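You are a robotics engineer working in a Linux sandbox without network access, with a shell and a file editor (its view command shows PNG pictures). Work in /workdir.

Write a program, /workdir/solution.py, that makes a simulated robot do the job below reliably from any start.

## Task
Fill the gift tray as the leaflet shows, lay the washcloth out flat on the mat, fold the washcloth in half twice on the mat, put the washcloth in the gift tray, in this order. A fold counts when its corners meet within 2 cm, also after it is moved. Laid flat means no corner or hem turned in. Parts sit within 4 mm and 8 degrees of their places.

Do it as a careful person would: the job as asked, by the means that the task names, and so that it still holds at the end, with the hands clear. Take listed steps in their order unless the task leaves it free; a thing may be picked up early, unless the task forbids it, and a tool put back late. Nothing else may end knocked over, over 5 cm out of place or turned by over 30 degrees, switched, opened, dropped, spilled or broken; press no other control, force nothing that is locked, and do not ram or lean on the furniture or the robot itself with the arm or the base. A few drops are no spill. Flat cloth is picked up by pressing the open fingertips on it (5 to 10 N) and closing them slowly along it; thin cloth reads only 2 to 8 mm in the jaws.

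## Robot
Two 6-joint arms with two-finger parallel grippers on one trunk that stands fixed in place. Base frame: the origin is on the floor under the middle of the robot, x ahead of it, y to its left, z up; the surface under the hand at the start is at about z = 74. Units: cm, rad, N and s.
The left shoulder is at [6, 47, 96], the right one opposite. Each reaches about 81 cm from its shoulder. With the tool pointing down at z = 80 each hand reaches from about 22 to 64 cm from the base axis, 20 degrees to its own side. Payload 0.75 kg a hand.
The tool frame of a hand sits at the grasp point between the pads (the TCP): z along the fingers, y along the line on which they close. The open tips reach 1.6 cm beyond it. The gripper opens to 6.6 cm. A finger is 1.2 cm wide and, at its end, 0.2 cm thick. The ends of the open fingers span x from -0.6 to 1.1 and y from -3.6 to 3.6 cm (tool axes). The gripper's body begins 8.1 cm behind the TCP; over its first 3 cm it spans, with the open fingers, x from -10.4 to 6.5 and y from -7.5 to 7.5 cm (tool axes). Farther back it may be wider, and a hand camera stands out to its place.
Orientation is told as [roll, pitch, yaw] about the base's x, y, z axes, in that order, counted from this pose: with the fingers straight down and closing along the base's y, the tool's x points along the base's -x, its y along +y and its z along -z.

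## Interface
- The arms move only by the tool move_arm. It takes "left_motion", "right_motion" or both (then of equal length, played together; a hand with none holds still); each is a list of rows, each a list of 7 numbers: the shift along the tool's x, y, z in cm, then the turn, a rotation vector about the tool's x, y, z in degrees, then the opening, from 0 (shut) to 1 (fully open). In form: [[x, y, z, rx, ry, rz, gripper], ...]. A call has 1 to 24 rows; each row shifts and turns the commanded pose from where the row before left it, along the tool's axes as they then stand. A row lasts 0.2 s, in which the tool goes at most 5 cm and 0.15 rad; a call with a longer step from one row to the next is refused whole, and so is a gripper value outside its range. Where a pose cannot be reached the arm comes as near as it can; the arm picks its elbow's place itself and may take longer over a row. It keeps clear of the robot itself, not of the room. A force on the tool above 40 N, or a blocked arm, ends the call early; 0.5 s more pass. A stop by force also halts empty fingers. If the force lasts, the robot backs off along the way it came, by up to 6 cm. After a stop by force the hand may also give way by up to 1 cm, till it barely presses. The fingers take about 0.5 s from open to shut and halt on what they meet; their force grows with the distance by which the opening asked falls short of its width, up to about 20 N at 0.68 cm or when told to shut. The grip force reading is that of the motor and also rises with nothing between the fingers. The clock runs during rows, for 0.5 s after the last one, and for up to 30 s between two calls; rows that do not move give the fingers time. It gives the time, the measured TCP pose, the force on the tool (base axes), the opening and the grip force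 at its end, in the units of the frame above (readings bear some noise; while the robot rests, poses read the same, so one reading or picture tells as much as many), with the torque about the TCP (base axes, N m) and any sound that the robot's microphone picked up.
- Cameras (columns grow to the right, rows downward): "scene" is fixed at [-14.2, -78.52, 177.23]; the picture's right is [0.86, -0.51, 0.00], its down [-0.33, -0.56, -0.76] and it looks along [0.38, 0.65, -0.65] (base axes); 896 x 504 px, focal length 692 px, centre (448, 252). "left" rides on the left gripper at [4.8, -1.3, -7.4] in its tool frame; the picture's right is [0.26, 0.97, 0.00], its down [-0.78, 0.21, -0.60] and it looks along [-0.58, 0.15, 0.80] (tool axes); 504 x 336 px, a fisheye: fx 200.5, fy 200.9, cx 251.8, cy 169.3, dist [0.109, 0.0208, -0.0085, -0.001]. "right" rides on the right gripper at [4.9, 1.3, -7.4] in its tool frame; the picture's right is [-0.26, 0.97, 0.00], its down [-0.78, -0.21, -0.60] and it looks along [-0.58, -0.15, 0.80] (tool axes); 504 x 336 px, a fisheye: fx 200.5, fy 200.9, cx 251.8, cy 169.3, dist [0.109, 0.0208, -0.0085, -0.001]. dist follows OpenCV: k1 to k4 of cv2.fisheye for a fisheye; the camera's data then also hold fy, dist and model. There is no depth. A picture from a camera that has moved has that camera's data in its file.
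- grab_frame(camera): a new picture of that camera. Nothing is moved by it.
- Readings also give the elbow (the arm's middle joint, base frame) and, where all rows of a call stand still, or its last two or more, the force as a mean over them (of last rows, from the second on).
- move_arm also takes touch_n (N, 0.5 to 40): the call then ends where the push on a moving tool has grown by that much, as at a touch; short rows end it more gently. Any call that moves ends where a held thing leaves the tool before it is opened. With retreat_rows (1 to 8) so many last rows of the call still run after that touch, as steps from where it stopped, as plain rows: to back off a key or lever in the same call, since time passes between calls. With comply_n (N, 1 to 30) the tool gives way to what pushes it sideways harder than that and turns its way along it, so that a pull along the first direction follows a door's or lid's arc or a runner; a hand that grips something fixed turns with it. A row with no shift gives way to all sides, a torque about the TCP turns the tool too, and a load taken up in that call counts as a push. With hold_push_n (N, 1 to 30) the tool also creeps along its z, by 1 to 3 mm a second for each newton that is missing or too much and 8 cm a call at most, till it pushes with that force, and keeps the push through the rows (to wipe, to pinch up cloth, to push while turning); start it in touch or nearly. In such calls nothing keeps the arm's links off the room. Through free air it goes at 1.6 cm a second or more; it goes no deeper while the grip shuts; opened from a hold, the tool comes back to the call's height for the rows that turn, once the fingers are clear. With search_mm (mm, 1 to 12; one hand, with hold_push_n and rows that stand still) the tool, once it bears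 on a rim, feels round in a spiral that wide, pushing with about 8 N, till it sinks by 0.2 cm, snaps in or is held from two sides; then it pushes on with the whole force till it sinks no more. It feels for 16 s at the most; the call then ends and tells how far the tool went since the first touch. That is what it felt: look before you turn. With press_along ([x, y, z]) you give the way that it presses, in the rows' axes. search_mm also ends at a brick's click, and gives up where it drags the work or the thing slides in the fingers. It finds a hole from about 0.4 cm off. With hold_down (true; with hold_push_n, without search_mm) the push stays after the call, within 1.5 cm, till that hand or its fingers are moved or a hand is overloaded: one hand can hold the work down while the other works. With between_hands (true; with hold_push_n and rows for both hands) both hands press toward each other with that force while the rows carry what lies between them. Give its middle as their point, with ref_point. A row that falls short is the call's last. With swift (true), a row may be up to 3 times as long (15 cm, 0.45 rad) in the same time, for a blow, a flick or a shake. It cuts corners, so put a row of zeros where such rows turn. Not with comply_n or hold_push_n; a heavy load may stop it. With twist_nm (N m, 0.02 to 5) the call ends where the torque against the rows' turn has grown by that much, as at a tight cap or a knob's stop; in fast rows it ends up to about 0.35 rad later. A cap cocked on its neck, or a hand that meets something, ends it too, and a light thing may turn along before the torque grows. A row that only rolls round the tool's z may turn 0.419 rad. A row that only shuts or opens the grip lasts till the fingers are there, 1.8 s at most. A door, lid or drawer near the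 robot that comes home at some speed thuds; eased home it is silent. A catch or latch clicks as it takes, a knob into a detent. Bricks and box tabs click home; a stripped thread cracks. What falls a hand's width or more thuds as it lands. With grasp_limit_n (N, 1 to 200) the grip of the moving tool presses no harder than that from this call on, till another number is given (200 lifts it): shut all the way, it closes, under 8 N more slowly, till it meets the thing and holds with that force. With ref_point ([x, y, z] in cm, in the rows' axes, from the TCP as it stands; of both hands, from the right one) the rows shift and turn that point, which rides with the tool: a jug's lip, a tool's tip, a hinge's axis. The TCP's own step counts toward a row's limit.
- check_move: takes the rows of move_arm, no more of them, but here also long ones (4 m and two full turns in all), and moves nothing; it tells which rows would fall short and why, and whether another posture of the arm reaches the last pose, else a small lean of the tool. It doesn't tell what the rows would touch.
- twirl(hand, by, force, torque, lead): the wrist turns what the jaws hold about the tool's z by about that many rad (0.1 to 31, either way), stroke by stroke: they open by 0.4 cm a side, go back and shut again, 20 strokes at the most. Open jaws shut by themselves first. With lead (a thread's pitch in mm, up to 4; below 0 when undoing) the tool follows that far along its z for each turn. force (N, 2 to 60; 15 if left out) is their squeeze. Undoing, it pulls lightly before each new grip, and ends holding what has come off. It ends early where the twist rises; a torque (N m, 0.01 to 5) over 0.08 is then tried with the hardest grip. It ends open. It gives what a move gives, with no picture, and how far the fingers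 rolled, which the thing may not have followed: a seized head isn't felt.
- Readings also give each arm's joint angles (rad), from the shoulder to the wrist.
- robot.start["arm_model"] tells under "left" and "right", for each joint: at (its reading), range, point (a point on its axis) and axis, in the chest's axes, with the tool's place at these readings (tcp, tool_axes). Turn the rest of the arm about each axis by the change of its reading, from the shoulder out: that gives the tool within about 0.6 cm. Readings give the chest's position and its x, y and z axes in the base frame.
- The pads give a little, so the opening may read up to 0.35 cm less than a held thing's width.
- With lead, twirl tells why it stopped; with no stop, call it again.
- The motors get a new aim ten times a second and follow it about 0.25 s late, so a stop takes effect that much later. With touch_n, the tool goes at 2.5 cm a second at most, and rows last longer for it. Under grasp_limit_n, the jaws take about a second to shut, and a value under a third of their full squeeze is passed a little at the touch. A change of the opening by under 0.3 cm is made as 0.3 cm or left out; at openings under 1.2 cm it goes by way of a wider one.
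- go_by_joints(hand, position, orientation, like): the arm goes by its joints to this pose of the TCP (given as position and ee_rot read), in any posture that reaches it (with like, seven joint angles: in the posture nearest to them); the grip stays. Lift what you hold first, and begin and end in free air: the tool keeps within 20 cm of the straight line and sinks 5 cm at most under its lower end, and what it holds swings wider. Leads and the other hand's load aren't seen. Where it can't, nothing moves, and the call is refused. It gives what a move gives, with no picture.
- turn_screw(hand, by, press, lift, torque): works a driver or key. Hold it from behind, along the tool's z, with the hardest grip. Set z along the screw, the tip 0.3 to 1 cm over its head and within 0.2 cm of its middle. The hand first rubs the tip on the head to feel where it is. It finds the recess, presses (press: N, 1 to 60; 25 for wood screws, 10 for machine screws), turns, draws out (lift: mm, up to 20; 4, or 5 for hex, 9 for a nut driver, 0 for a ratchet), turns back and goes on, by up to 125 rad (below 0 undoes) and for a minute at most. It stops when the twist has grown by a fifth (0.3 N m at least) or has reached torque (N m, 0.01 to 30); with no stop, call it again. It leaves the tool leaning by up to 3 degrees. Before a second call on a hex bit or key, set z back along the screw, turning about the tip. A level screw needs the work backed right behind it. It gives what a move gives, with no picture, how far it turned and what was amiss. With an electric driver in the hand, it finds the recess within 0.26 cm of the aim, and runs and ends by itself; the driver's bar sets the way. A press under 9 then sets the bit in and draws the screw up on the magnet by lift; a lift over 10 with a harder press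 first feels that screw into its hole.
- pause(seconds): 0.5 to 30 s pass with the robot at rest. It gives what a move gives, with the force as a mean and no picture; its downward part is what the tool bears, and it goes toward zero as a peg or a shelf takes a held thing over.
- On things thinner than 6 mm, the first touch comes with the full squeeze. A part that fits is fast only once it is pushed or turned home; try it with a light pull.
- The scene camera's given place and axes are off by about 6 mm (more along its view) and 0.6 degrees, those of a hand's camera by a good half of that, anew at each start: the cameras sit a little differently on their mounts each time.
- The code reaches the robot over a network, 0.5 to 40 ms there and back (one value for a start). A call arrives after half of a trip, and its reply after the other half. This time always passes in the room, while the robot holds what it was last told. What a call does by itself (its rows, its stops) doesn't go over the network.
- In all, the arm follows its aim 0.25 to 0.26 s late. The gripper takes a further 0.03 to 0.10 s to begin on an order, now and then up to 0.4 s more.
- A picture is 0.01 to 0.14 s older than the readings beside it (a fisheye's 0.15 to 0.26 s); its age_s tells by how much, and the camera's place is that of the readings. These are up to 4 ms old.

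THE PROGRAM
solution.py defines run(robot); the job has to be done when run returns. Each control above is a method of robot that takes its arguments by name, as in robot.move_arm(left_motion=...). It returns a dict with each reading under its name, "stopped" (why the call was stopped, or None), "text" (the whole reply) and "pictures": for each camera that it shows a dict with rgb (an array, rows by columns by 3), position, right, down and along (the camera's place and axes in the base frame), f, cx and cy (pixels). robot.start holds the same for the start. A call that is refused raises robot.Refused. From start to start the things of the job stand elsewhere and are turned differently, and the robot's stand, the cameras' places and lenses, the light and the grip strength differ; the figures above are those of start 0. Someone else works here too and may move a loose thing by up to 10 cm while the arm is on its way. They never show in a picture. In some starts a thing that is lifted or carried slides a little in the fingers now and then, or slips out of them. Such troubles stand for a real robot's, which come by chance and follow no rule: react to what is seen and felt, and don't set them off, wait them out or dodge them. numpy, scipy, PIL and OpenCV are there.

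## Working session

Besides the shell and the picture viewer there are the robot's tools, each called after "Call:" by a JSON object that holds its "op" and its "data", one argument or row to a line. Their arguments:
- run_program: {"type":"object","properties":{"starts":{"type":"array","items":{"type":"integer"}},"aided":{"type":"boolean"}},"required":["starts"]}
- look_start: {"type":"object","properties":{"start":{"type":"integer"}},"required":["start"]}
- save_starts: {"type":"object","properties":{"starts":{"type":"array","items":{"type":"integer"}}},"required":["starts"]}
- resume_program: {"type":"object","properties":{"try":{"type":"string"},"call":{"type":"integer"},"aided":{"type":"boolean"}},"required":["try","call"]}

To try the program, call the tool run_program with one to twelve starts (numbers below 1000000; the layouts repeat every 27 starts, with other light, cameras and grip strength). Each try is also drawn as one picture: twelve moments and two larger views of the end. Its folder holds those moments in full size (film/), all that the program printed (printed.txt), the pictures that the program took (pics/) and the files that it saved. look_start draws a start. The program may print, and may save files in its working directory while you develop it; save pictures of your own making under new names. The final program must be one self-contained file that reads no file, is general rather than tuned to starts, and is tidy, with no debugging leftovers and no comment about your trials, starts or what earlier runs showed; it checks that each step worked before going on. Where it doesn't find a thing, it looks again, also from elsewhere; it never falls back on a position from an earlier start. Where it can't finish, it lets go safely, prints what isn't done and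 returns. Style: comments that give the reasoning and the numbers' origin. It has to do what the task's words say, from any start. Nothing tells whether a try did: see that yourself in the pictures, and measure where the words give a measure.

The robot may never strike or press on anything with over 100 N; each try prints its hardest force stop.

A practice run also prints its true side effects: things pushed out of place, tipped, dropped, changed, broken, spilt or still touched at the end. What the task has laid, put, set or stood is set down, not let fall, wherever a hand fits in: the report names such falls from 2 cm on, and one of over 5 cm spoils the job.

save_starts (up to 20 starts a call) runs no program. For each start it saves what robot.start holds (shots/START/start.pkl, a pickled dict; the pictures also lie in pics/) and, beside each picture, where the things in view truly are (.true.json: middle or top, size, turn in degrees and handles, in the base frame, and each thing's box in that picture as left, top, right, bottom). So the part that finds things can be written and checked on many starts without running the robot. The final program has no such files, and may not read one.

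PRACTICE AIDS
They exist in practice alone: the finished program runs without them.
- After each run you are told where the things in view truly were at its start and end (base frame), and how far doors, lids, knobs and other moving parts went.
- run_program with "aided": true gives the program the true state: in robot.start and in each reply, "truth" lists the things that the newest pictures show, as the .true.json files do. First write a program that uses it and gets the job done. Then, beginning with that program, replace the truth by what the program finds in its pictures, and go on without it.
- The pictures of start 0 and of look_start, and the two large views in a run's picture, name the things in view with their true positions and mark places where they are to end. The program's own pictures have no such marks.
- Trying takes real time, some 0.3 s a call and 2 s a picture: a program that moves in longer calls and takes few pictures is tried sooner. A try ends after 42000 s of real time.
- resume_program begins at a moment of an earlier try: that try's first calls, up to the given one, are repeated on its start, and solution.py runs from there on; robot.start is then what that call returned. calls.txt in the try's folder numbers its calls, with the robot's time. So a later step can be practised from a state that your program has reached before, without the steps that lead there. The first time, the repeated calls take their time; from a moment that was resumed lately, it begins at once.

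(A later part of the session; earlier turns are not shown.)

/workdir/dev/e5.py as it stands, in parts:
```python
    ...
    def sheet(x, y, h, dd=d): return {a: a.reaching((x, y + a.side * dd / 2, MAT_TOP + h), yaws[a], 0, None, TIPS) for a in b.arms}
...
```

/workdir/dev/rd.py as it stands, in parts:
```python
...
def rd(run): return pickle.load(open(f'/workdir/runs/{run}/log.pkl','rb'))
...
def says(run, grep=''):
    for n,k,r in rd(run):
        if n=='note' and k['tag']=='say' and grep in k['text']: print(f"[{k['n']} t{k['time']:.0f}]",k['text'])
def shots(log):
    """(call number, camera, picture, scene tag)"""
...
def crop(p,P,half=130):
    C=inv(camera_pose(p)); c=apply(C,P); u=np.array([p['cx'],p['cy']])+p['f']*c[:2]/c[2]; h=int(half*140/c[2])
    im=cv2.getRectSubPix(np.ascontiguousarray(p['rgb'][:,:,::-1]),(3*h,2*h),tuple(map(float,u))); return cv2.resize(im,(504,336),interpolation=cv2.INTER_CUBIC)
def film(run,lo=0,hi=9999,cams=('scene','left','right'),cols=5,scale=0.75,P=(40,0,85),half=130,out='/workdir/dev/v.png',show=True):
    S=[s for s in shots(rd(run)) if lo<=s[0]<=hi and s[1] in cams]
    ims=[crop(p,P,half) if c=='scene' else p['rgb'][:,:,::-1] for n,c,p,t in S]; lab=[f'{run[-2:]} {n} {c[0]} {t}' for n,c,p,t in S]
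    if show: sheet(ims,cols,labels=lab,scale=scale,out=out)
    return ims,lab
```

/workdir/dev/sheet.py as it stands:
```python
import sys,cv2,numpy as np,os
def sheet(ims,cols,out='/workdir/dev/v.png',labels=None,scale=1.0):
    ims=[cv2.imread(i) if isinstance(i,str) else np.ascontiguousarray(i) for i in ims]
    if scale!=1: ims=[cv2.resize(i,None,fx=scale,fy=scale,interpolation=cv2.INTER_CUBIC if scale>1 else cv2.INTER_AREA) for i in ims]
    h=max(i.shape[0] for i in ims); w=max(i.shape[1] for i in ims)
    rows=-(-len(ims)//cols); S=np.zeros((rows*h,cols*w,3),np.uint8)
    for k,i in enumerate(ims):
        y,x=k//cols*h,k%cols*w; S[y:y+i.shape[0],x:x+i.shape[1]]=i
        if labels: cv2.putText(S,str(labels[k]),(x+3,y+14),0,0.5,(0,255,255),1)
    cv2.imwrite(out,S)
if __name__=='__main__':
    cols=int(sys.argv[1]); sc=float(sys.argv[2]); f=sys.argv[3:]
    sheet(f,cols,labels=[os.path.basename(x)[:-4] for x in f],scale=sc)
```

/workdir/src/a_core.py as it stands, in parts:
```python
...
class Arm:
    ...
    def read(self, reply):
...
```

Call:
{"op": "run_program", "data": {
  "starts": [1,2,13,16,18,20,22,26,4,24],
  "aided": true
}}

```text
start 1: the program ran to its end; ended at 228 s after 188 calls; force stops 0; side effects: none; picture: runs/007_start1/film.png
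truly, at the start (base frame, cm): gift tray middle [40.0, -38.2, 75.2], turned -88.0 degrees; wooden insert middle [28.0, 31.2, 75.5], turned -89.0 degrees; lavender candle middle [32.7, -43.0, 77.0], turned -88.0 degrees; bath salts bottle middle [40.4, -33.7, 78.1], turned -88.0 degrees; lip balm middle [40.7, -42.7, 77.7], turned -88.0 degrees; honey soap middle [32.4, -34.5, 76.9], turned -80.0 degrees; gift card middle [38.0, 21.9, 78.3], turned -63.0 degrees; washcloth middle [50.0, 19.1, 76.3], its own corners [[49.2, 20.4, 74.3], [41.5, 13.3, 74.4], [58.6, 16.4, 74.6], [59.7, 24.1, 74.3]], 28% lying open; mat top [44.4, -6.0, 74.2], turned -90.0 degrees; gift tray top [36.7, -38.4, 74.5], turned -88.0 degrees; card rest middle [38.0, 21.9, 75.3], turned -63.0 degrees
truly, at the end (base frame, cm): gift tray middle [40.0, -38.2, 75.2], turned -88.0 degrees; wooden insert middle [28.0, 31.2, 75.5], turned -89.0 degrees; lavender candle middle [32.7, -43.0, 77.0], turned -88.0 degrees; bath salts bottle middle [40.4, -33.7, 78.1], turned -88.0 degrees; lip balm middle [40.7, -42.7, 77.7], turned -88.0 degrees; honey soap middle [32.4, -34.5, 76.9], turned -80.0 degrees; gift card middle [38.0, 21.9, 78.3], turned -63.0 degrees; washcloth middle [33.9, -5.7, 75.5], its own corners [[40.5, 2.8, 75.0], [43.5, 8.3, 74.5], [36.0, 1.0, 77.4], [33.0, -20.5, 76.1]], 35% lying open; mat top [44.4, -6.0, 74.2], turned -90.0 degrees; gift tray top [36.7, -38.4, 74.5], turned -88.0 degrees; card rest middle [38.0, 21.9, 75.3], turned -63.0 degrees
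sim 228.2 real 1520 cpu 7

start 2: the program ran to its end; ended at 227 s after 204 calls; force stops 0; side effects: none; picture: runs/007_start2/film.png
truly, at the start (base frame, cm): gift tray middle [42.8, -43.3, 75.2], turned 2.0 degrees; wooden insert middle [23.2, 37.4, 75.5], turned 91.0 degrees; lavender candle middle [47.6, -50.6, 77.0], turned 2.0 degrees; bath salts bottle middle [38.3, -43.0, 78.1], turned 2.0 degrees; lip balm middle [47.3, -42.6, 77.7], turned 2.0 degrees; honey soap middle [39.1, -50.9, 76.9], turned 10.0 degrees; gift card middle [38.7, 42.2, 78.3], turned -93.0 degrees; washcloth middle [47.0, 37.1, 76.2], its own corners [[45.1, 38.7, 74.3], [40.2, 27.1, 76.4], [55.8, 33.6, 74.3], [55.8, 42.5, 74.3]], 30% lying open; mat top [39.4, -1.0, 74.2], turned -90.0 degrees; gift tray top [42.9, -46.6, 74.5], turned 2.0 degrees; leaflet middle [72.7, -15.5, 87.3], turned -84.0 degrees; card rest middle [38.7, 42.2, 75.3], turned -93.0 degrees
truly, at the end (base frame, cm): gift tray middle [42.8, -43.3, 75.2], turned 2.0 degrees; wooden insert middle [23.2, 37.4, 75.5], turned 91.0 degrees; lavender candle middle [47.6, -50.6, 77.0], turned 2.0 degrees; bath salts bottle middle [38.3, -43.0, 78.1], turned 2.0 degrees; lip balm middle [47.3, -42.6, 77.7], turned 2.0 degrees; honey soap middle [39.1, -50.9, 76.9], turned 10.0 degrees; gift card middle [38.7, 42.2, 78.3], turned -93.0 degrees; washcloth middle [41.5, -0.8, 74.9], its own corners [[46.0, 10.4, 75.4], [23.5, -8.9, 74.5], [31.3, 10.6, 74.5], [60.2, 6.2, 74.7]], 58% lying open; mat top [39.4, -1.0, 74.2], turned -90.0 degrees; gift tray top [42.9, -46.6, 74.5], turned 2.0 degrees; card rest middle [38.7, 42.2, 75.3], turned -93.0 degrees; leaflet middle [72.7, -15.5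, 87.3], turned -84.0 degrees
sim 226.6 real 1133 cpu 7

start 13: the program ran to its end; ended at 377 s after 309 calls; force stops 0; side effects: none; picture: runs/007_start13/film.png
truly, at the start (base frame, cm): gift tray middle [52.0, -37.7, 75.2], turned -20.0 degrees; wooden insert middle [29.9, 41.4, 75.5], turned -86.0 degrees; lavender candle middle [53.7, -46.2, 77.0], turned -20.0 degrees; bath salts bottle middle [48.0, -35.7, 78.1], turned -20.0 degrees; lip balm middle [56.4, -38.7, 77.7], turned -20.0 degrees; honey soap middle [45.7, -43.4, 76.9], turned -12.0 degrees; gift card middle [46.0, 45.6, 78.3], turned -118.0 degrees; washcloth middle [50.8, 29.9, 76.1], its own corners [[48.9, 31.4, 74.3], [45.4, 20.2, 75.5], [60.4, 26.0, 74.3], [57.8, 38.4, 74.3]], 31% lying open; mat top [44.4, 4.0, 74.2], turned -90.0 degrees; gift tray top [50.9, -40.8, 74.5], turned -20.0 degrees; card rest middle [46.0, 45.6, 75.3], turned -118.0 degrees; leaflet middle [76.7, 13.0, 87.3], turned -92.0 degrees
truly, at the end (base frame, cm): gift tray middle [52.0, -37.7, 75.2], turned -20.0 degrees; wooden insert middle [29.9, 41.4, 75.5], turned -86.0 degrees; lavender candle middle [53.7, -46.2, 77.0], turned -20.0 degrees; bath salts bottle middle [48.0, -35.7, 78.1], turned -20.0 degrees; lip balm middle [56.4, -38.7, 77.7], turned -20.0 degrees; honey soap middle [45.7, -43.4, 76.9], turned -12.0 degrees; gift card middle [46.0, 45.6, 78.3], turned -118.0 degrees; washcloth middle [33.0, -0.2, 75.8], its own corners [[28.1, -6.8, 74.5], [28.6, -11.6, 74.5], [24.7, 5.2, 74.5], [39.1, -11.6, 75.2]], 34% lying open; mat top [44.4, 4.0, 74.2], turned -90.0 degrees; gift tray top [50.9, -40.8, 74.5], turned -20.0 degrees; card rest middle [46.0, 45.6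, 75.3], turned -118.0 degrees
sim 377.2 real 2411 cpu 10

start 16: the program ran to its end; ended at 207 s after 178 calls; force stops 0; side effects: none; picture: runs/007_start16/film.png
truly, at the start (base frame, cm): gift tray middle [46.8, -44.6, 75.2], turned -110.0 degrees; wooden insert middle [28.6, 26.8, 75.5], turned -85.0 degrees; lavender candle middle [38.2, -46.3, 77.0], turned -110.0 degrees; bath salts bottle middle [48.8, -40.6, 78.1], turned -110.0 degrees; lip balm middle [45.8, -49.0, 77.7], turned -110.0 degrees; honey soap middle [41.2, -38.3, 76.9], turned -102.0 degrees; gift card middle [37.0, 36.5, 78.3], turned -110.0 degrees; washcloth middle [57.2, 31.7, 76.1], its own corners [[54.8, 33.9, 74.3], [49.7, 22.5, 75.0], [66.8, 26.0, 74.3], [66.0, 38.0, 74.3]], 33% lying open; mat top [44.4, -6.0, 74.2], turned -90.0 degrees; gift tray top [43.7, -43.5, 74.5], turned -110.0 degrees
truly, at the end (base frame, cm): gift tray middle [46.8, -44.6, 75.2], turned -110.0 degrees; wooden insert middle [28.6, 26.8, 75.5], turned -85.0 degrees; lavender candle middle [38.2, -46.3, 77.0], turned -110.0 degrees; bath salts bottle middle [48.8, -40.6, 78.1], turned -110.0 degrees; lip balm middle [45.8, -49.0, 77.7], turned -110.0 degrees; honey soap middle [41.2, -38.3, 76.9], turned -102.0 degrees; gift card middle [37.0, 36.5, 78.3], turned -110.0 degrees; washcloth middle [37.4, -6.9, 75.0], its own corners [[26.9, 3.5, 74.5], [50.4, 4.1, 74.9], [41.6, 4.2, 75.2], [20.9, -14.2, 74.8]], 55% lying open; mat top [44.4, -6.0, 74.2], turned -90.0 degrees; gift tray top [43.7, -43.5, 74.5], turned -110.0 degrees; card rest middle [37.0, 36.5, 75.3], turned -110.0 degrees
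sim 207.0 real 1433 cpu 7

start 18: the program ran to its end; ended at 213 s after 184 calls; force stops 0; side effects: none; picture: runs/007_start18/film.png
truly, at the start (base frame, cm): gift tray middle [37.3, -45.2, 75.2], turned 134.0 degrees; wooden insert middle [24.6, 34.1, 75.5], turned -81.0 degrees; lavender candle middle [39.7, -36.8, 77.0], turned 134.0 degrees; bath salts bottle middle [40.1, -48.8, 78.1], turned 134.0 degrees; lip balm middle [33.9, -42.3, 77.7], turned 134.0 degrees; honey soap middle [45.5, -43.0, 76.9], turned 142.0 degrees; gift card middle [37.5, 42.1, 78.3], turned -62.0 degrees; washcloth middle [55.7, 30.3, 75.9], its own corners [[52.8, 31.4, 74.3], [55.2, 16.0, 74.5], [65.9, 31.0, 74.3], [60.0, 40.5, 74.3]], 34% lying open; mat top [39.4, -1.0, 74.2], turned -90.0 degrees; gift tray top [39.7, -42.9, 74.5], turned 134.0 degrees; card rest middle [37.5, 42.1, 75.3], turned -62.0 degrees
truly, at the end (base frame, cm): gift tray middle [37.3, -45.2, 75.2], turned 134.0 degrees; wooden insert middle [24.6, 34.1, 75.5], turned -81.0 degrees; lavender candle middle [39.7, -36.8, 77.0], turned 134.0 degrees; bath salts bottle middle [40.1, -48.8, 78.1], turned 134.0 degrees; lip balm middle [33.9, -42.3, 77.7], turned 134.0 degrees; honey soap middle [45.5, -43.0, 76.9], turned 142.0 degrees; washcloth middle [34.3, -6.7, 75.1], its own corners [[26.6, 7.6, 74.6], [23.3, -8.5, 75.3], [37.1, -10.0, 74.5], [53.4, -0.6, 74.5]], 58% lying open; mat top [39.4, -1.0, 74.2], turned -90.0 degrees; gift tray top [39.7, -42.9, 74.5], turned 134.0 degrees; card rest middle [37.5, 42.1, 75.3], turned -62.0 degrees; leaflet middle [73.5, -14.0, 87.3], turned -86.0 degrees
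sim 212.6 real 1309 cpu 7

start 20: the program ran to its end; ended at 215 s after 184 calls; force stops 0; side effects: none; picture: runs/007_start20/film.png
truly, at the start (base frame, cm): gift tray middle [45.6, -44.9, 75.2], turned 112.0 degrees; wooden insert middle [23.4, 30.1, 75.5], turned -97.0 degrees; lavender candle middle [50.8, -37.8, 77.0], turned 112.0 degrees; bath salts bottle middle [46.9, -49.2, 78.1], turned 112.0 degrees; lip balm middle [43.4, -40.9, 77.7], turned 112.0 degrees; honey soap middle [54.1, -45.7, 76.9], turned 120.0 degrees; gift card middle [32.7, 26.9, 78.3], turned -100.0 degrees; washcloth middle [45.0, 31.6, 76.0], its own corners [[42.4, 34.0, 74.3], [36.8, 22.5, 75.6], [53.0, 28.0, 74.4], [54.6, 36.7, 74.3]], 31% lying open; mat top [39.4, -1.0, 74.2], turned -90.0 degrees; gift tray top [48.7, -43.6, 74.5], turned 112.0 degrees; card rest middle [32.7, 26.9, 75.3], turned -100.0 degrees; leaflet middle [76.8, -12.6, 87.3], turned -82.0 degrees
truly, at the end (base frame, cm): gift tray middle [45.6, -44.9, 75.2], turned 112.0 degrees; wooden insert middle [23.4, 30.1, 75.5], turned -97.0 degrees; lavender candle middle [50.8, -37.8, 77.0], turned 112.0 degrees; bath salts bottle middle [46.9, -49.2, 78.1], turned 112.0 degrees; lip balm middle [43.4, -40.9, 77.7], turned 112.0 degrees; honey soap middle [54.1, -45.7, 76.9], turned 120.0 degrees; gift card middle [32.7, 26.9, 78.3], turned -100.0 degrees; washcloth middle [35.1, -6.8, 75.2], its own corners [[28.3, 5.4, 74.7], [29.0, -13.6, 77.4], [34.4, -3.7, 74.5], [54.7, -2.9, 74.5]], 48% lying open; mat top [39.4, -1.0, 74.2], turned -90.0 degrees; gift tray top [48.7, -43.6, 74.5], turned 112.0 degrees; card rest middle [32.7, 26.9, 75.3], turned -100.0 degrees
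sim 214.5 real 1386 cpu 7

start 22: the program ran to its end; ended at 247 s after 209 calls; force stops 1, the hardest at 40 N; side effects: none; picture: runs/007_start22/film.png
truly, at the start (base frame, cm): gift tray middle [45.4, -45.3, 75.2], turned 171.0 degrees; wooden insert middle [24.1, 19.0, 75.5], turned -98.0 degrees; lavender candle middle [42.1, -37.2, 77.0], turned 171.0 degrees; bath salts bottle middle [49.8, -46.4, 78.1], turned 171.0 degrees; lip balm middle [40.9, -45.1, 77.7], turned 171.0 degrees; honey soap middle [50.5, -38.4, 76.9], turned 179.0 degrees; gift card middle [38.4, 29.6, 78.3], turned -99.0 degrees; washcloth middle [52.1, 24.0, 76.1], its own corners [[49.9, 25.4, 74.3], [51.6, 12.6, 74.7], [62.1, 22.8, 74.3], [57.6, 33.9, 74.3]], 31% lying open; mat top [39.4, -11.0, 74.2], turned -90.0 degrees; gift tray top [45.9, -42.0, 74.5], turned 171.0 degrees; card rest middle [38.4, 29.6, 75.3], turned -99.0 degrees; leaflet middle [76.1, -18.2, 87.3], turned -81.0 degrees
truly, at the end (base frame, cm): gift tray middle [45.4, -45.3, 75.2], turned 171.0 degrees; wooden insert middle [24.1, 19.0, 75.5], turned -98.0 degrees; lavender candle middle [42.1, -37.2, 77.0], turned 171.0 degrees; bath salts bottle middle [49.8, -46.4, 78.1], turned 171.0 degrees; lip balm middle [40.9, -45.1, 77.7], turned 171.0 degrees; honey soap middle [50.5, -38.4, 76.9], turned 179.0 degrees; washcloth middle [37.4, -2.7, 75.0], its own corners [[41.9, -10.3, 74.5], [28.5, -20.5, 75.0], [53.6, -6.7, 74.7], [43.6, 15.3, 74.4]], 62% lying open; mat top [39.4, -11.0, 74.2], turned -90.0 degrees; gift tray top [45.9, -42.0, 74.5], turned 171.0 degrees
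sim 247.2 real 1611 cpu 8

start 26: the program ran to its end; ended at 219 s after 181 calls; force stops 0; side effects: none; picture: runs/007_start26/film.png
truly, at the start (base frame, cm): gift tray middle [44.0, -46.5, 75.2], turned 120.0 degrees; wooden insert middle [26.9, 27.2, 75.5], turned -89.0 degrees; lavender candle middle [48.2, -38.8, 77.0], turned 120.0 degrees; bath salts bottle middle [45.8, -50.6, 78.1], turned 120.0 degrees; lip balm middle [41.3, -42.9, 77.7], turned 120.0 degrees; honey soap middle [52.5, -46.1, 76.9], turned 128.0 degrees; gift card middle [45.1, 34.6, 78.3], turned -105.0 degrees; washcloth middle [52.1, 27.3, 76.1], its own corners [[49.6, 28.8, 74.3], [47.1, 16.5, 75.5], [61.2, 22.1, 74.3], [59.4, 34.9, 74.3]], 32% lying open; mat top [44.4, -6.0, 74.2], turned -90.0 degrees; gift tray top [46.8, -44.8, 74.5], turned 120.0 degrees; card rest middle [45.1, 34.6, 75.3], turned -105.0 degrees
truly, at the end (base frame, cm): gift tray middle [44.0, -46.5, 75.2], turned 120.0 degrees; wooden insert middle [26.9, 27.2, 75.5], turned -89.0 degrees; lavender candle middle [48.2, -38.8, 77.0], turned 120.0 degrees; bath salts bottle middle [45.8, -50.6, 78.1], turned 120.0 degrees; lip balm middle [41.3, -42.9, 77.7], turned 120.0 degrees; honey soap middle [52.5, -46.1, 76.9], turned 128.0 degrees; gift card middle [45.1, 34.6, 78.3], turned -105.0 degrees; washcloth middle [36.8, -0.5, 75.1], its own corners [[34.8, 7.9, 75.0], [43.5, 4.8, 74.5], [37.0, 7.6, 75.7], [24.1, -17.5, 75.4]], 52% lying open; mat top [44.4, -6.0, 74.2], turned -90.0 degrees; gift tray top [46.8, -44.8, 74.5], turned 120.0 degrees; card rest middle [45.1, 34.6, 75.3], turned -105.0 degrees
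sim 219.0 real 1496 cpu 7

start 4: the program ran to its end; ended at 249 s after 210 calls; force stops 0; side effects: none; picture: runs/007_start4/film.png
truly, at the start (base frame, cm): gift tray middle [55.7, -30.6, 75.2], turned -150.0 degrees; wooden insert middle [32.7, 44.0, 75.5], turned -84.0 degrees; lavender candle middle [48.0, -26.4, 77.0], turned -150.0 degrees; bath salts bottle middle [59.8, -28.8, 78.1], turned -150.0 degrees; lip balm middle [52.0, -33.3, 77.7], turned -150.0 degrees; honey soap middle [55.4, -22.1, 76.9], turned -142.0 degrees; gift card middle [44.1, 38.5, 78.3], turned -57.0 degrees; washcloth middle [56.4, 37.8, 76.0], its own corners [[54.3, 39.6, 74.3], [48.2, 29.5, 76.9], [63.7, 32.7, 74.3], [67.7, 41.5, 74.3]], 30% lying open; gift tray top [54.0, -27.7, 74.5], turned -150.0 degrees; card rest middle [44.1, 38.5, 75.3], turned -57.0 degrees
truly, at the end (base frame, cm): gift tray middle [55.7, -30.6, 75.2], turned -150.0 degrees; wooden insert middle [32.7, 44.0, 75.5], turned -84.0 degrees; lavender candle middle [48.0, -26.4, 77.0], turned -150.0 degrees; bath salts bottle middle [59.8, -28.8, 78.1], turned -150.0 degrees; lip balm middle [52.0, -33.3, 77.7], turned -150.0 degrees; honey soap middle [55.4, -22.1, 76.9], turned -142.0 degrees; gift card middle [44.1, 38.5, 78.3], turned -57.0 degrees; washcloth middle [44.2, 19.4, 75.9], its own corners [[33.4, 22.5, 76.4], [45.0, 26.6, 77.2], [49.1, 22.2, 75.7], [56.9, 12.5, 74.6]], 28% lying open; mat top [49.4, 9.0, 74.2], turned -90.0 degrees; gift tray top [54.0, -27.7, 74.5], turned -150.0 degrees; card rest middle [44.1, 38.5, 75.3], turned -57.0 degrees
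sim 248.4 real 1722 cpu 7

start 24: the program ran to its end; ended at 231 s after 190 calls; force stops 0; side effects: none; picture: runs/007_start24/film.png
truly, at the start (base frame, cm): gift tray middle [54.1, -34.1, 75.2], turned 28.0 degrees; wooden insert middle [32.8, 40.2, 75.5], turned -85.0 degrees; lavender candle middle [61.6, -38.6, 77.0], turned 28.0 degrees; bath salts bottle middle [49.9, -35.8, 78.1], turned 28.0 degrees; lip balm middle [57.9, -31.6, 77.7], turned 28.0 degrees; honey soap middle [54.1, -42.6, 76.9], turned 36.0 degrees; gift card middle [40.2, 39.2, 78.3], turned -83.0 degrees; washcloth middle [57.4, 46.6, 76.4], its own corners [[56.7, 47.4, 74.3], [49.3, 39.3, 74.3], [66.1, 47.0, 75.9], [67.4, 51.6, 74.3]], 26% lying open; mat top [49.4, 9.0, 74.2], turned -90.0 degrees; card rest middle [40.2, 39.2, 75.3], turned -83.0 degrees
truly, at the end (base frame, cm): gift tray middle [54.1, -34.1, 75.2], turned 28.0 degrees; wooden insert middle [32.8, 40.2, 75.5], turned -85.0 degrees; lavender candle middle [61.6, -38.6, 77.0], turned 28.0 degrees; bath salts bottle middle [49.9, -35.8, 78.1], turned 28.0 degrees; lip balm middle [57.9, -31.6, 77.7], turned 28.0 degrees; honey soap middle [54.1, -42.6, 76.9], turned 36.0 degrees; gift card middle [40.2, 39.2, 78.3], turned -83.0 degrees; washcloth middle [40.0, 5.6, 75.1], its own corners [[36.0, 17.0, 74.5], [23.3, -7.5, 75.1], [35.5, 18.3, 74.6], [58.8, 11.6, 74.5]], 48% lying open; mat top [49.4, 9.0, 74.2], turned -90.0 degrees; gift tray top [55.7, -37.0, 74.5], turned 28.0 degrees; card rest middle [40.2, 39.2, 75.3], turned -83.0 degrees
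sim 230.3 real 1389 cpu 7
```

```bash
cd /workdir && python3 -c "
exec(open('dev/rd.py').read())
import re
for s in (1,2,13,16,18,20,22,26,4,24):
    o=[]
    for n,k,r in rd(f'007_start{s}'):
        if n=='note' and k['tag']=='say':
            t=k['text']
            if t.startswith('pinch'): o.append('p'+t.split(' w ')[1].split()[0])
            elif ' hang ' in t: c=eval(t[t.index('[['):t.index(']]')+2]); o.append(f'h(c0 {int(c[0][2])} low {int(c[2][2])} rel'+t.split()[-1][:-2]+')')
            elif 'rel back' in t: o.append('t'+t.split()[4][:-2])
            elif re.match(r'^(A|B|C|D|laid|flat|fold1|fold2) ',t): o.append(t.split()[0]+'='+t.split()[-1]+' |')
            elif t.startswith(('STOP','SHORT','Trace')): o.append(t[:60])
    print(s,' '.join(o))
ims=[];lab=[]
for s in (2,16,18,20):
    S=shots(rd(f'007_start{s}'))
    for n,c,p,t in S:
        if c=='scene' and t in('Aturned','Ahalf','A','Bturned','Bhalf','B','C'): ims.append(crop(p,(38,3,86),130)); lab.append(f'{s} {t}')
sheet(ims,7,labels=lab,scale=0.55)
"
```

```text
1 p0.0 p0.24 h(c0 -7 low -28 rel-78) t38 SHORT ["left hand out of reach, approached as far as the arm A=0.34 | p0.39 h(c0 0 low -38 rel-62) t137 SHORT ["left hand out of reach, approached as far as the arm B=0.43 | p0.24 h(c0 1 low -40 rel148) t75 SHORT ["left hand out of reach, approached as far as the arm SHORT ["left hand out of reach, approached as far as the arm C=0.57 | p0.0 p0.41 h(c0 -1 low -33 rel164) t-3 SHORT ["left hand out of reach, approached as far as the arm SHORT ["left hand out of reach, approached as far as the arm D=0.35 |
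2 p0.27 h(c0 0 low -37 rel-157) t42 A=0.54 | p0.0 p0.0 h(c0 -40 low -40 rel150) t11 SHORT ["left hand out of reach, approached as far as the arm SHORT ["left hand out of reach, approached as far as the arm B=0.57 | p0.0 p0.0 h(c0 -39 low -39 rel152) t9 SHORT ["left hand out of reach, approached as far as the arm C=0.58 | p0.0 p0.0 h(c0 -42 low -42 rel153) t6 SHORT ["left hand out of reach, approached as far as the arm SHORT ["left hand out of reach, approached as far as the arm D=0.58 |
13 p0.37 h(c0 -1 low -37 rel-121) t-29 A=0.38 | p0.39 h(c0 0 low -27 rel146) t-57 B=0.5 | p0.0 p0.37 h(c0 0 low -40 rel-98) t-164 C=0.63 | p0.24 h(c0 1 low -38 rel125) t-14 SHORT ["left hand out of reach, approached as far as the arm D=0.71 | p0.2 p0.24 laid=0.91 | flat=0.98 | p0.37 p0.26 fold1=0.55 | p0.68 fold2=0.34 | p1.31
16 p0.27 h(c0 -1 low -38 rel-126) t10 SHORT ["left hand out of reach, approached as far as the arm A=0.4 | p0.23 h(c0 1 low -37 rel128) t-6 SHORT ["left hand out of reach, approached as far as the arm SHORT ["left hand out of reach, approached as far as the arm B=0.65 | p0.27 h(c0 1 low -40 rel170) t55 SHORT ["left hand out of reach, approached as far as the arm SHORT ["left hand out of reach, approached as far as the arm C=0.41 | p0.39 h(c0 -1 low -35 rel70) t34 SHORT ["left hand out of reach, approached as far as the arm D=0.55 |
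18 p0.29 h(c0 1 low -39 rel-114) t76 A=0.57 | p0.26 h(c0 0 low -40 rel82) t15 B=0.52 | p0.39 h(c0 -6 low -32 rel-130) t169 C=0.49 | p0.0 p0.0 h(c0 -42 low -41 rel122) t-5 D=0.58 |
20 p0.23 h(c0 -1 low -40 rel-118) t141 A=0.56 | p0.2 h(c0 0 low -40 rel107) t-1 B=0.7 | p0.47 h(c0 -5 low -33 rel-157) t77 C=0.45 | p0.0 p0.0 h(c0 -40 low -37 rel172) t28 SHORT ["left hand out of reach, approached as far as the arm SHORT ["left hand out of reach, approached as far as the arm D=0.48 |
22 p0.5 h(c0 1 low -34 rel-173) t13 SHORT ["left hand out of reach, approached as far as the arm SHORT ["left hand out of reach, approached as far as the arm A=0.39 | p0.2 STOP stopped in row 4 (left hand): the held thing left the t h(c0 -41 low -40 rel106) t1 SHORT ["left hand out of reach, approached as far as the arm B=0.4 | p0.2 h(c0 -2 low -36 rel120) t2 C=0.42 | p0.29 h(c0 1 low -41 rel-52) t-64 SHORT ["left hand out of reach, approached as far as the arm D=0.63 | p0.0 STOP stopped in row 4 (right hand): the force on the tool pa p0.0 laid=0.62 | flat=0.62 |
26 p0.36 h(c0 1 low -39 rel-102) t103 SHORT ["left hand out of reach, approached as far as the arm A=0.49 | p0.0 p0.42 h(c0 0 low -39 rel124) t1 SHORT ["left hand out of reach, approached as far as the arm SHORT ["left hand out of reach, approached as far as the arm B=0.51 | p0.6 h(c0 -1 low -36 rel-76) t82 SHORT ["left hand out of reach, approached as far as the arm C=0.48 | p0.24 h(c0 0 low -39 rel113) t3 D=0.52 |
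4 p0.64 h(c0 1 low -37 rel163) t40 A=0.36 | p0.31 h(c0 -9 low -32 rel118) t-6 B=0.45 | p0.24 h(c0 1 low -41 rel-142) t161 C=0.48 | p0.2 h(c0 0 low -40 rel117) t-15 D=0.63 | p0.63 SHORT ["right hand out of reach, approached as far as the ar SHORT ["right hand out of reach, approached as far as the ar p4.0 laid=0.26 | flat=0.28 |
24 p0.0 p0.23 h(c0 -6 low -29 rel-37) STOP stopped in row 3 (left hand): the held thing left the t t-146 A=0.27 | p0.47 h(c0 -7 low -30 rel83) t-13 B=0.38 | p0.25 h(c0 1 low -40 rel133) t97 C=0.47 | p0.0 p0.0 STOP stopped in row 4 (left hand): the held thing left the t h(c0 -40 low -40 rel168) t18 D=0.48 |
```

View /workdir/dev/v.png

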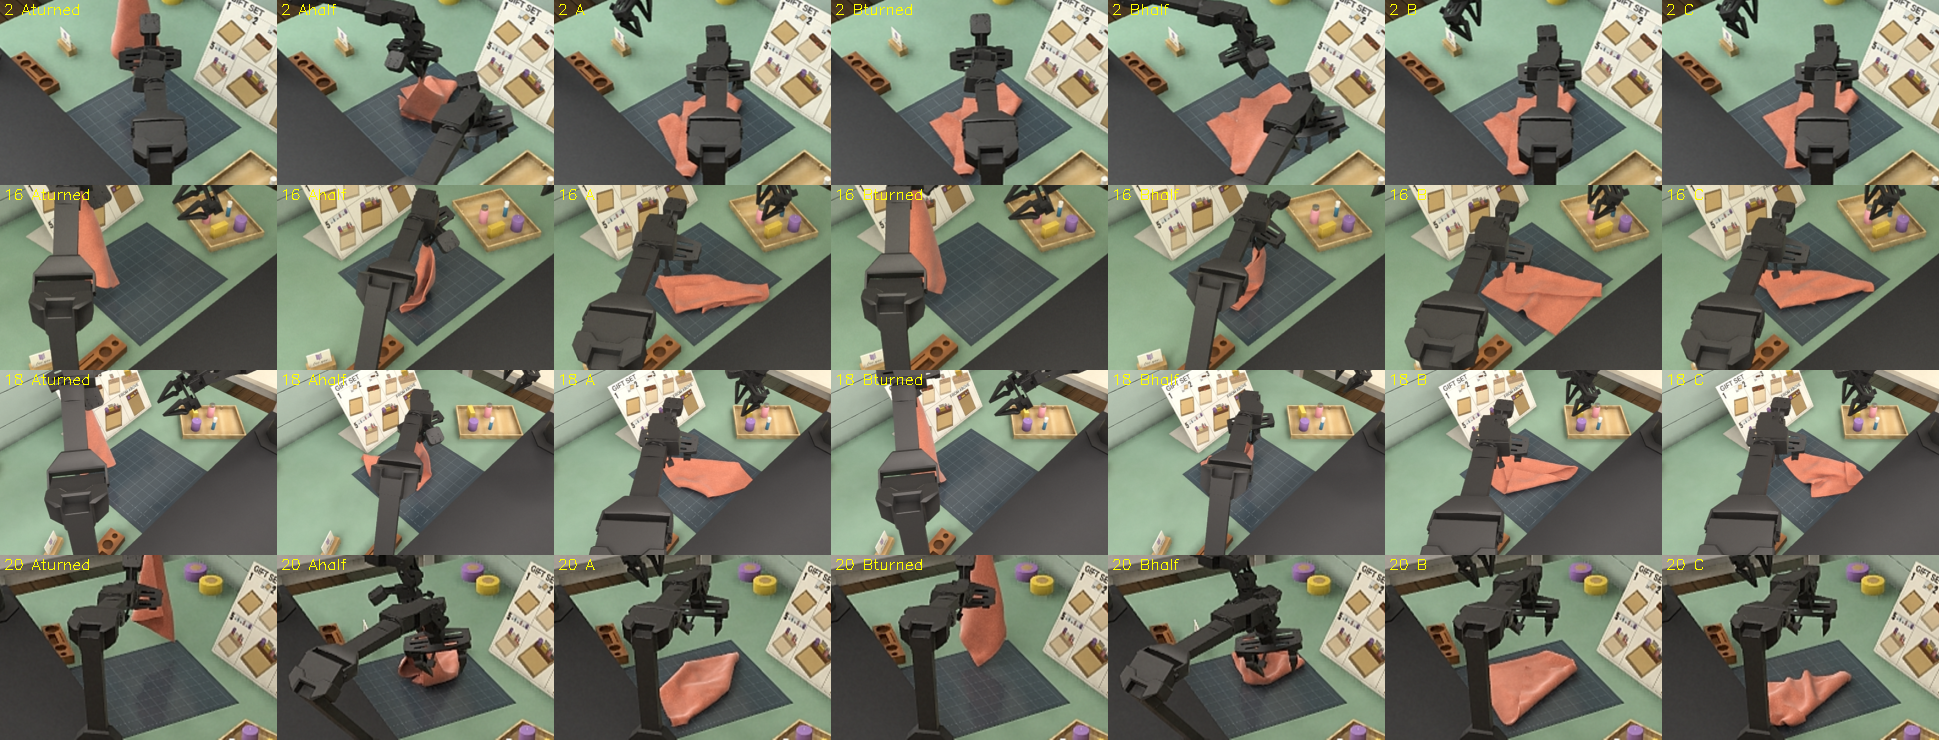

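```bash
cd /workdir && python3 -c "
exec(open('dev/rd.py').read())
seen=set()
for s in (1,2,13,16,18,20,22,26,4,24):
    log=rd(f'007_start{s}'); last=None
    for n,k,r in log:
        if n=='move_arm': last=r
        if n=='note' and k['tag']=='say':
            t=k['text']
            if t.startswith('SHORT') and s in (1,2,4): print(s,k['n'],t[7:250],np.round(last['left_position']),np.round(last['left_joint angles'],2))
            if t.startswith('STOP'): print(s,k['n'],t[:200])
            if t.startswith('pinch') and (s in (2,18,13,22)): print(s,k['n'],t)
says('007_start13','gaps');
for n,k,r in rd('007_start13'):
    if n=='note' and k['tag']=='say' and k['n']>190: print(k['n'],k['text'][:170])
" | cut -c1-330
```

```text
1 60 "left hand out of reach, approached as far as the arm can: row 11 (row 11: the arm would meet the robot's body; short by 1.3 cm and 0.017 rad)"] [ 25. -15.  78.] [ 1.27  1.01  0.    0.94 -0.01  0.77 -2.22]
1 96 "left hand out of reach, approached as far as the arm can: row 11 (row 11: the arm would meet the robot's body; short by 0.9 cm and 0.017 rad)"] [ 26. -15.  78.] [ 1.26  1.01  0.    0.92 -0.    0.76  2.84]
1 132 "left hand out of reach, approached as far as the arm can: row 11 (row 11: the arm would meet the robot's body; short by 1.4 cm and 0.017 rad)"] [ 26. -15.  78.] [ 1.26  1.02  0.    0.91 -0.01  0.78  2.65]
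1 137 "left hand out of reach, approached as far as the arm can: row 1 (row 1: the arm would meet the robot's body; short by 1.5 cm and 0.035 rad)"] [ 26. -15.  78.] [ 1.26  1.02  0.    0.92 -0.    0.77  2.65]
1 178 "left hand out of reach, approached as far as the arm can: row 11 (row 11: the arm would meet the robot's body; short by 1.7 cm and 0.035 rad)"] [ 25. -15.  79.] [ 1.27  0.99  0.    0.95 -0.01  0.74 -0.77]
1 183 "left hand out of reach, approached as far as the arm can: row 1 (row 1: the arm would meet the robot's body; short by 0.8 cm and 0.017 rad)"] [ 26. -16.  79.] [ 1.27  1.    0.    0.94 -0.01  0.73 -0.76]
2 34 pinch left off [ 0.06  0.28 -0.33] F 9.6 w 0.27 tilt 0.0
2 71 pinch left off [ 0.53 -0.27 -0.14] F 4.0 w 0.0 tilt 8.0
2 81 pinch left off [ 0.16  0.08 -0.2 ] F 6.7 w 0.0 tilt 10.0
2 100 "left hand out of reach, approached as far as the arm can: row 10 (row 10: the arm would meet the robot's body; short by 0.3 cm and 0.0 rad)"] [ 25. -13.  78.] [ 1.28  1.02  0.    0.89 -0.07  0.92 -0.58]
2 105 "left hand out of reach, approached as far as the arm can: row 1 (row 1: the arm would meet the robot's body; short by 2.1 cm and 0.052 rad)"] [ 25. -13.  78.] [ 1.28  1.02  0.    0.89 -0.07  0.91 -0.58]
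2 118 pinch left off [ 0.52 -0.5   0.17] F 7.7 w 0.0 tilt 16.0
2 128 pinch left off [ 0.44 -0.19  0.06] F 7.0 w 0.0 tilt 16.0
2 147 "left hand out of reach, approached as far as the arm can: row 12 (row 12: the arm would meet the robot's body; short by 0.3 cm and 0.0 rad)"] [ 24. -15.  77.] [ 1.3   1.06  0.    0.84 -0.07  0.9   0.98]
2 165 pinch left off [ 0.05 -0.68  0.37] F 7.9 w 0.0 tilt 22.0
2 175 pinch left off [ 0.53 -0.06  0.29] F 5.4 w 0.0 tilt 22.0
2 194 "left hand out of reach, approached as far as the arm can: row 10 (row 10: the arm would meet the robot's body; short by 1.3 cm and 0.017 rad)"] [ 25. -12.  77.] [ 1.27  1.    0.    0.92 -0.07  0.93 -0.63]
2 199 "left hand out of reach, approached as far as the arm can: row 1 (row 1: the arm would meet the robot's body; short by 0.6 cm and 0.017 rad)"] [ 25. -12.  77.] [ 1.27  1.01  0.    0.92 -0.07  0.92 -0.62]
13 34 pinch left off [-0.13  0.11  0.29] F 7.4 w 0.37 tilt 0.0
13 70 pinch left off [ 0.24 -0.13 -0.14] F 7.6 w 0.39 tilt 0.0
13 107 pinch left off [ 1.14 -0.4   0.4 ] F 1.3 w 0.0 tilt 0.0
13 117 pinch left off [-0.14 -0.04 -0.48] F 8.9 w 0.37 tilt 0.0
13 155 pinch left off [ 0.61 -0.18 -0.29] F 7.6 w 0.24 tilt 0.0
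13 192 pinch left off [ 0.58 -0.77 -0.03] F 2.7 w 0.2 tilt 0.0
13 203 pinch right off [ 0.45  0.41 -0.38] F 12.0 w 0.24 tilt 0.0
13 229 pinch left off [ 0.22  0.03 -0.36] F 7.6 w 0.37 tilt 4.0
13 240 pinch right off [ 0.6   0.46 -0.18] F 7.3 w 0.26 tilt 10.0
13 267 pinch left off [ 0.69 -0.83 -0.35] F 3.1 w 0.68 tilt 0.0
13 294 pinch right off [ 0.36  0.05 -0.55] F 8.2 w 1.31 tilt 0.0
18 35 pinch left off [ 0.09  0.19 -0.58] F 7.4 w 0.29 tilt 2.0
18 72 pinch left off [ 0.07 -0.29  0.35] F 6.6 w 0.26 tilt 22.0
18 108 pinch left off [ 0.14 -0.08 -0.12] F 6.9 w 0.39 tilt 6.0
18 145 pinch left off [ 0.44 -0.38  0.16] F 5.8 w 0.0 tilt 20.0
18 155 pinch left off [ 0.49 -0.29  0.2 ] F 6.1 w 0.0 tilt 22.0
22 34 pinch left off [-0.05  0.1  -0.45] F 7.4 w 0.5 tilt 0.0
22 70 pinch left off [ 0.24 -0.18 -0.1 ] F 6.0 w 0.2 tilt 14.0
22 71 STOP stopped in row 4 (left hand): the held thing left the tool; the commanded pose is now the measured one
22 106 pinch left off [ 0.22 -0.15 -0.12] F 7.2 w 0.2 tilt 14.0
22 143 pinch left off [ 0.28 -0.13 -0.42] F 8.4 w 0.29 tilt 0.0
22 179 pinch left off [ 0.12 -0.21  0.83] F 7.1 w 0.0 tilt 26.0
22 187 STOP stopped in row 4 (right hand): the force on the tool passed its limit at 40 N (the readings are from after the stop) (hand on the other arm); the commanded pose is now the measured one
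22 190 pinch right off [-0.03 -0.09  2.66] F 3.9 w 0.0 tilt 0.0
4 191 "right hand out of reach, approached as far as the arm can: row 5 (row 5: the arm would meet the robot's body; short by 0.0 cm and 0.0 rad)"] [45. 12. 77.] [ 0.73  0.87  0.    1.19 -0.01  1.12 -1.47]
4 192 "right hand out of reach, approached as far as the arm can: row 1 (row 1: the arm would meet the robot's body; short by 0.0 cm and 0.0 rad)"] [45. 12. 77.] [ 0.73  0.87  0.    1.19 -0.01  1.12 -1.47]
24 51 STOP stopped in row 3 (left hand): the held thing left the tool; the commanded pose is now the measured one
24 162 STOP stopped in row 4 (left hand): the held thing left the tool; the commanded pose is now the measured one
[259 t314] gaps [array([-2.7,  0.5,  0.5]), array([-2.7,  1.3, -0.7])]
192 pinch left off [ 0.58 -0.77 -0.03] F 2.7 w 0.2 tilt 0.0
203 pinch right off [ 0.45  0.41 -0.38] F 12.0 w 0.24 tilt 0.0
206 yaws [np.float64(45.0), np.float64(135.0)]
209 w 0.19 0.22 [-2.5 -0.2 -0.2] [-3.1 -1.7 -1.3]
212 laid [[10.4, -15.6, 0.3], [12.0, 13.5, 0.6], [-13.7, 12.7, 1.4], [-14.4, -12.6, 1.8]] 0.91
221 flat [[10.4, -15.6, 0.3], [12.0, 13.4, 0.6], [-16.6, 14.8, 1.2], [-19.2, -13.6, 1.2]] 0.98
222 before [[10.4, -15.6, 0.3], [12.0, 13.4, 0.6], [-16.6, 14.8, 1.2], [-19.2, -13.6, 1.2]] 0.98
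229 pinch left off [ 0.22  0.03 -0.36] F 7.6 w 0.37 tilt 4.0
233 before [[10.8, -15.0, 0.3], [11.1, 12.8, 0.6], [-15.7, 15.9, 1.1], [-18.8, -13.3, 1.3]] 0.99
240 pinch right off [ 0.6   0.46 -0.18] F 7.3 w 0.26 tilt 10.0
244 picked [[9.4, -14.2, 0.4], [11.1, 12.9, 0.7], [-16.0, 15.4, 1.1], [-17.3, -14.0, 1.3]] 0.98
244 corner in tool [-0.03  0.13 -0.28]
244 corner in tool [0.1  0.   0.01]
248 over [[-14.8, -12.1, 1.9], [-14.2, 13.1, 1.3], [-16.7, 15.6, 0.3], [-16.8, -14.1, 0.5]] 0.46
250 w 0.36 0.24
253 opened [[-13.9, -11.9, 1.3], [-12.9, 14.1, 3.2], [-17.1, 15.8, 0.3], [-17.4, -13.5, 0.8]] 0.48
259 fold1 [[-20.0, -12.2, 0.1], [-20.0, 16.4, 0.8], [-17.3, 15.9, 0.3], [-17.4, -13.5, 0.8]] 0.55
259 gaps [array([-2.7,  0.5,  0.5]), array([-2.7,  1.3, -0.7])]
267 pinch left off [ 0.69 -0.83 -0.35] F 3.1 w 0.68 tilt 0.0
271 picked2 [[-19.8, -10.6, 0.1], [-19.4, 18.0, 1.8], [-17.2, 16.7, 0.3], [-17.1, -11.7, 0.8]] 0.51
274 mid2 [[-19.8, -10.5, 0.1], [-18.2, 5.8, 12.4], [-19.2, 16.5, 1.1], [-17.1, -11.6, 0.8]] 0.38
278 over2 [[-19.8, -10.5, 0.1], [-19.1, -6.0, 3.2], [-23.4, 5.9, -0.1], [-17.1, -11.6, 0.8]] 0.33
286 fold2 [[-19.8, -10.4, 0.1], [-19.8, -10.4, 4.9], [-23.5, 5.9, -0.2], [-17.1, -11.5, 0.6]] 0.34
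286 spread 18.533483212823217
294 pinch right off [ 0.36  0.05 -0.55] F 8.2 w 1.31 tilt 0.0
300 lifted [[-17.2, -13.2, 11.4], [-16.3, -15.1, 8.1], [-19.5, -7.9, 14.8], [-6.2, -11.3, 3.6]] 0.16
309 carried [[-16.4, -10.6, 0.3], [-16.0, -15.4, 0.3], [-19.7, 1.4, 0.3], [-5.5, -15.5, 1.0]] 0.34
309 spread 22.13797642062165
```

```bash
cd /workdir && python3 -c "
exec(open('dev/rd.py').read())
ims,lab=film('007_start13',206,310,P=(36,3,78),half=95,show=False)
keep=[i for i,l in enumerate(lab) if 'before' not in l]
sheet([ims[i] for i in keep],7,labels=[lab[i] for i in keep],scale=0.56)
"
```

```text
(no output)
```

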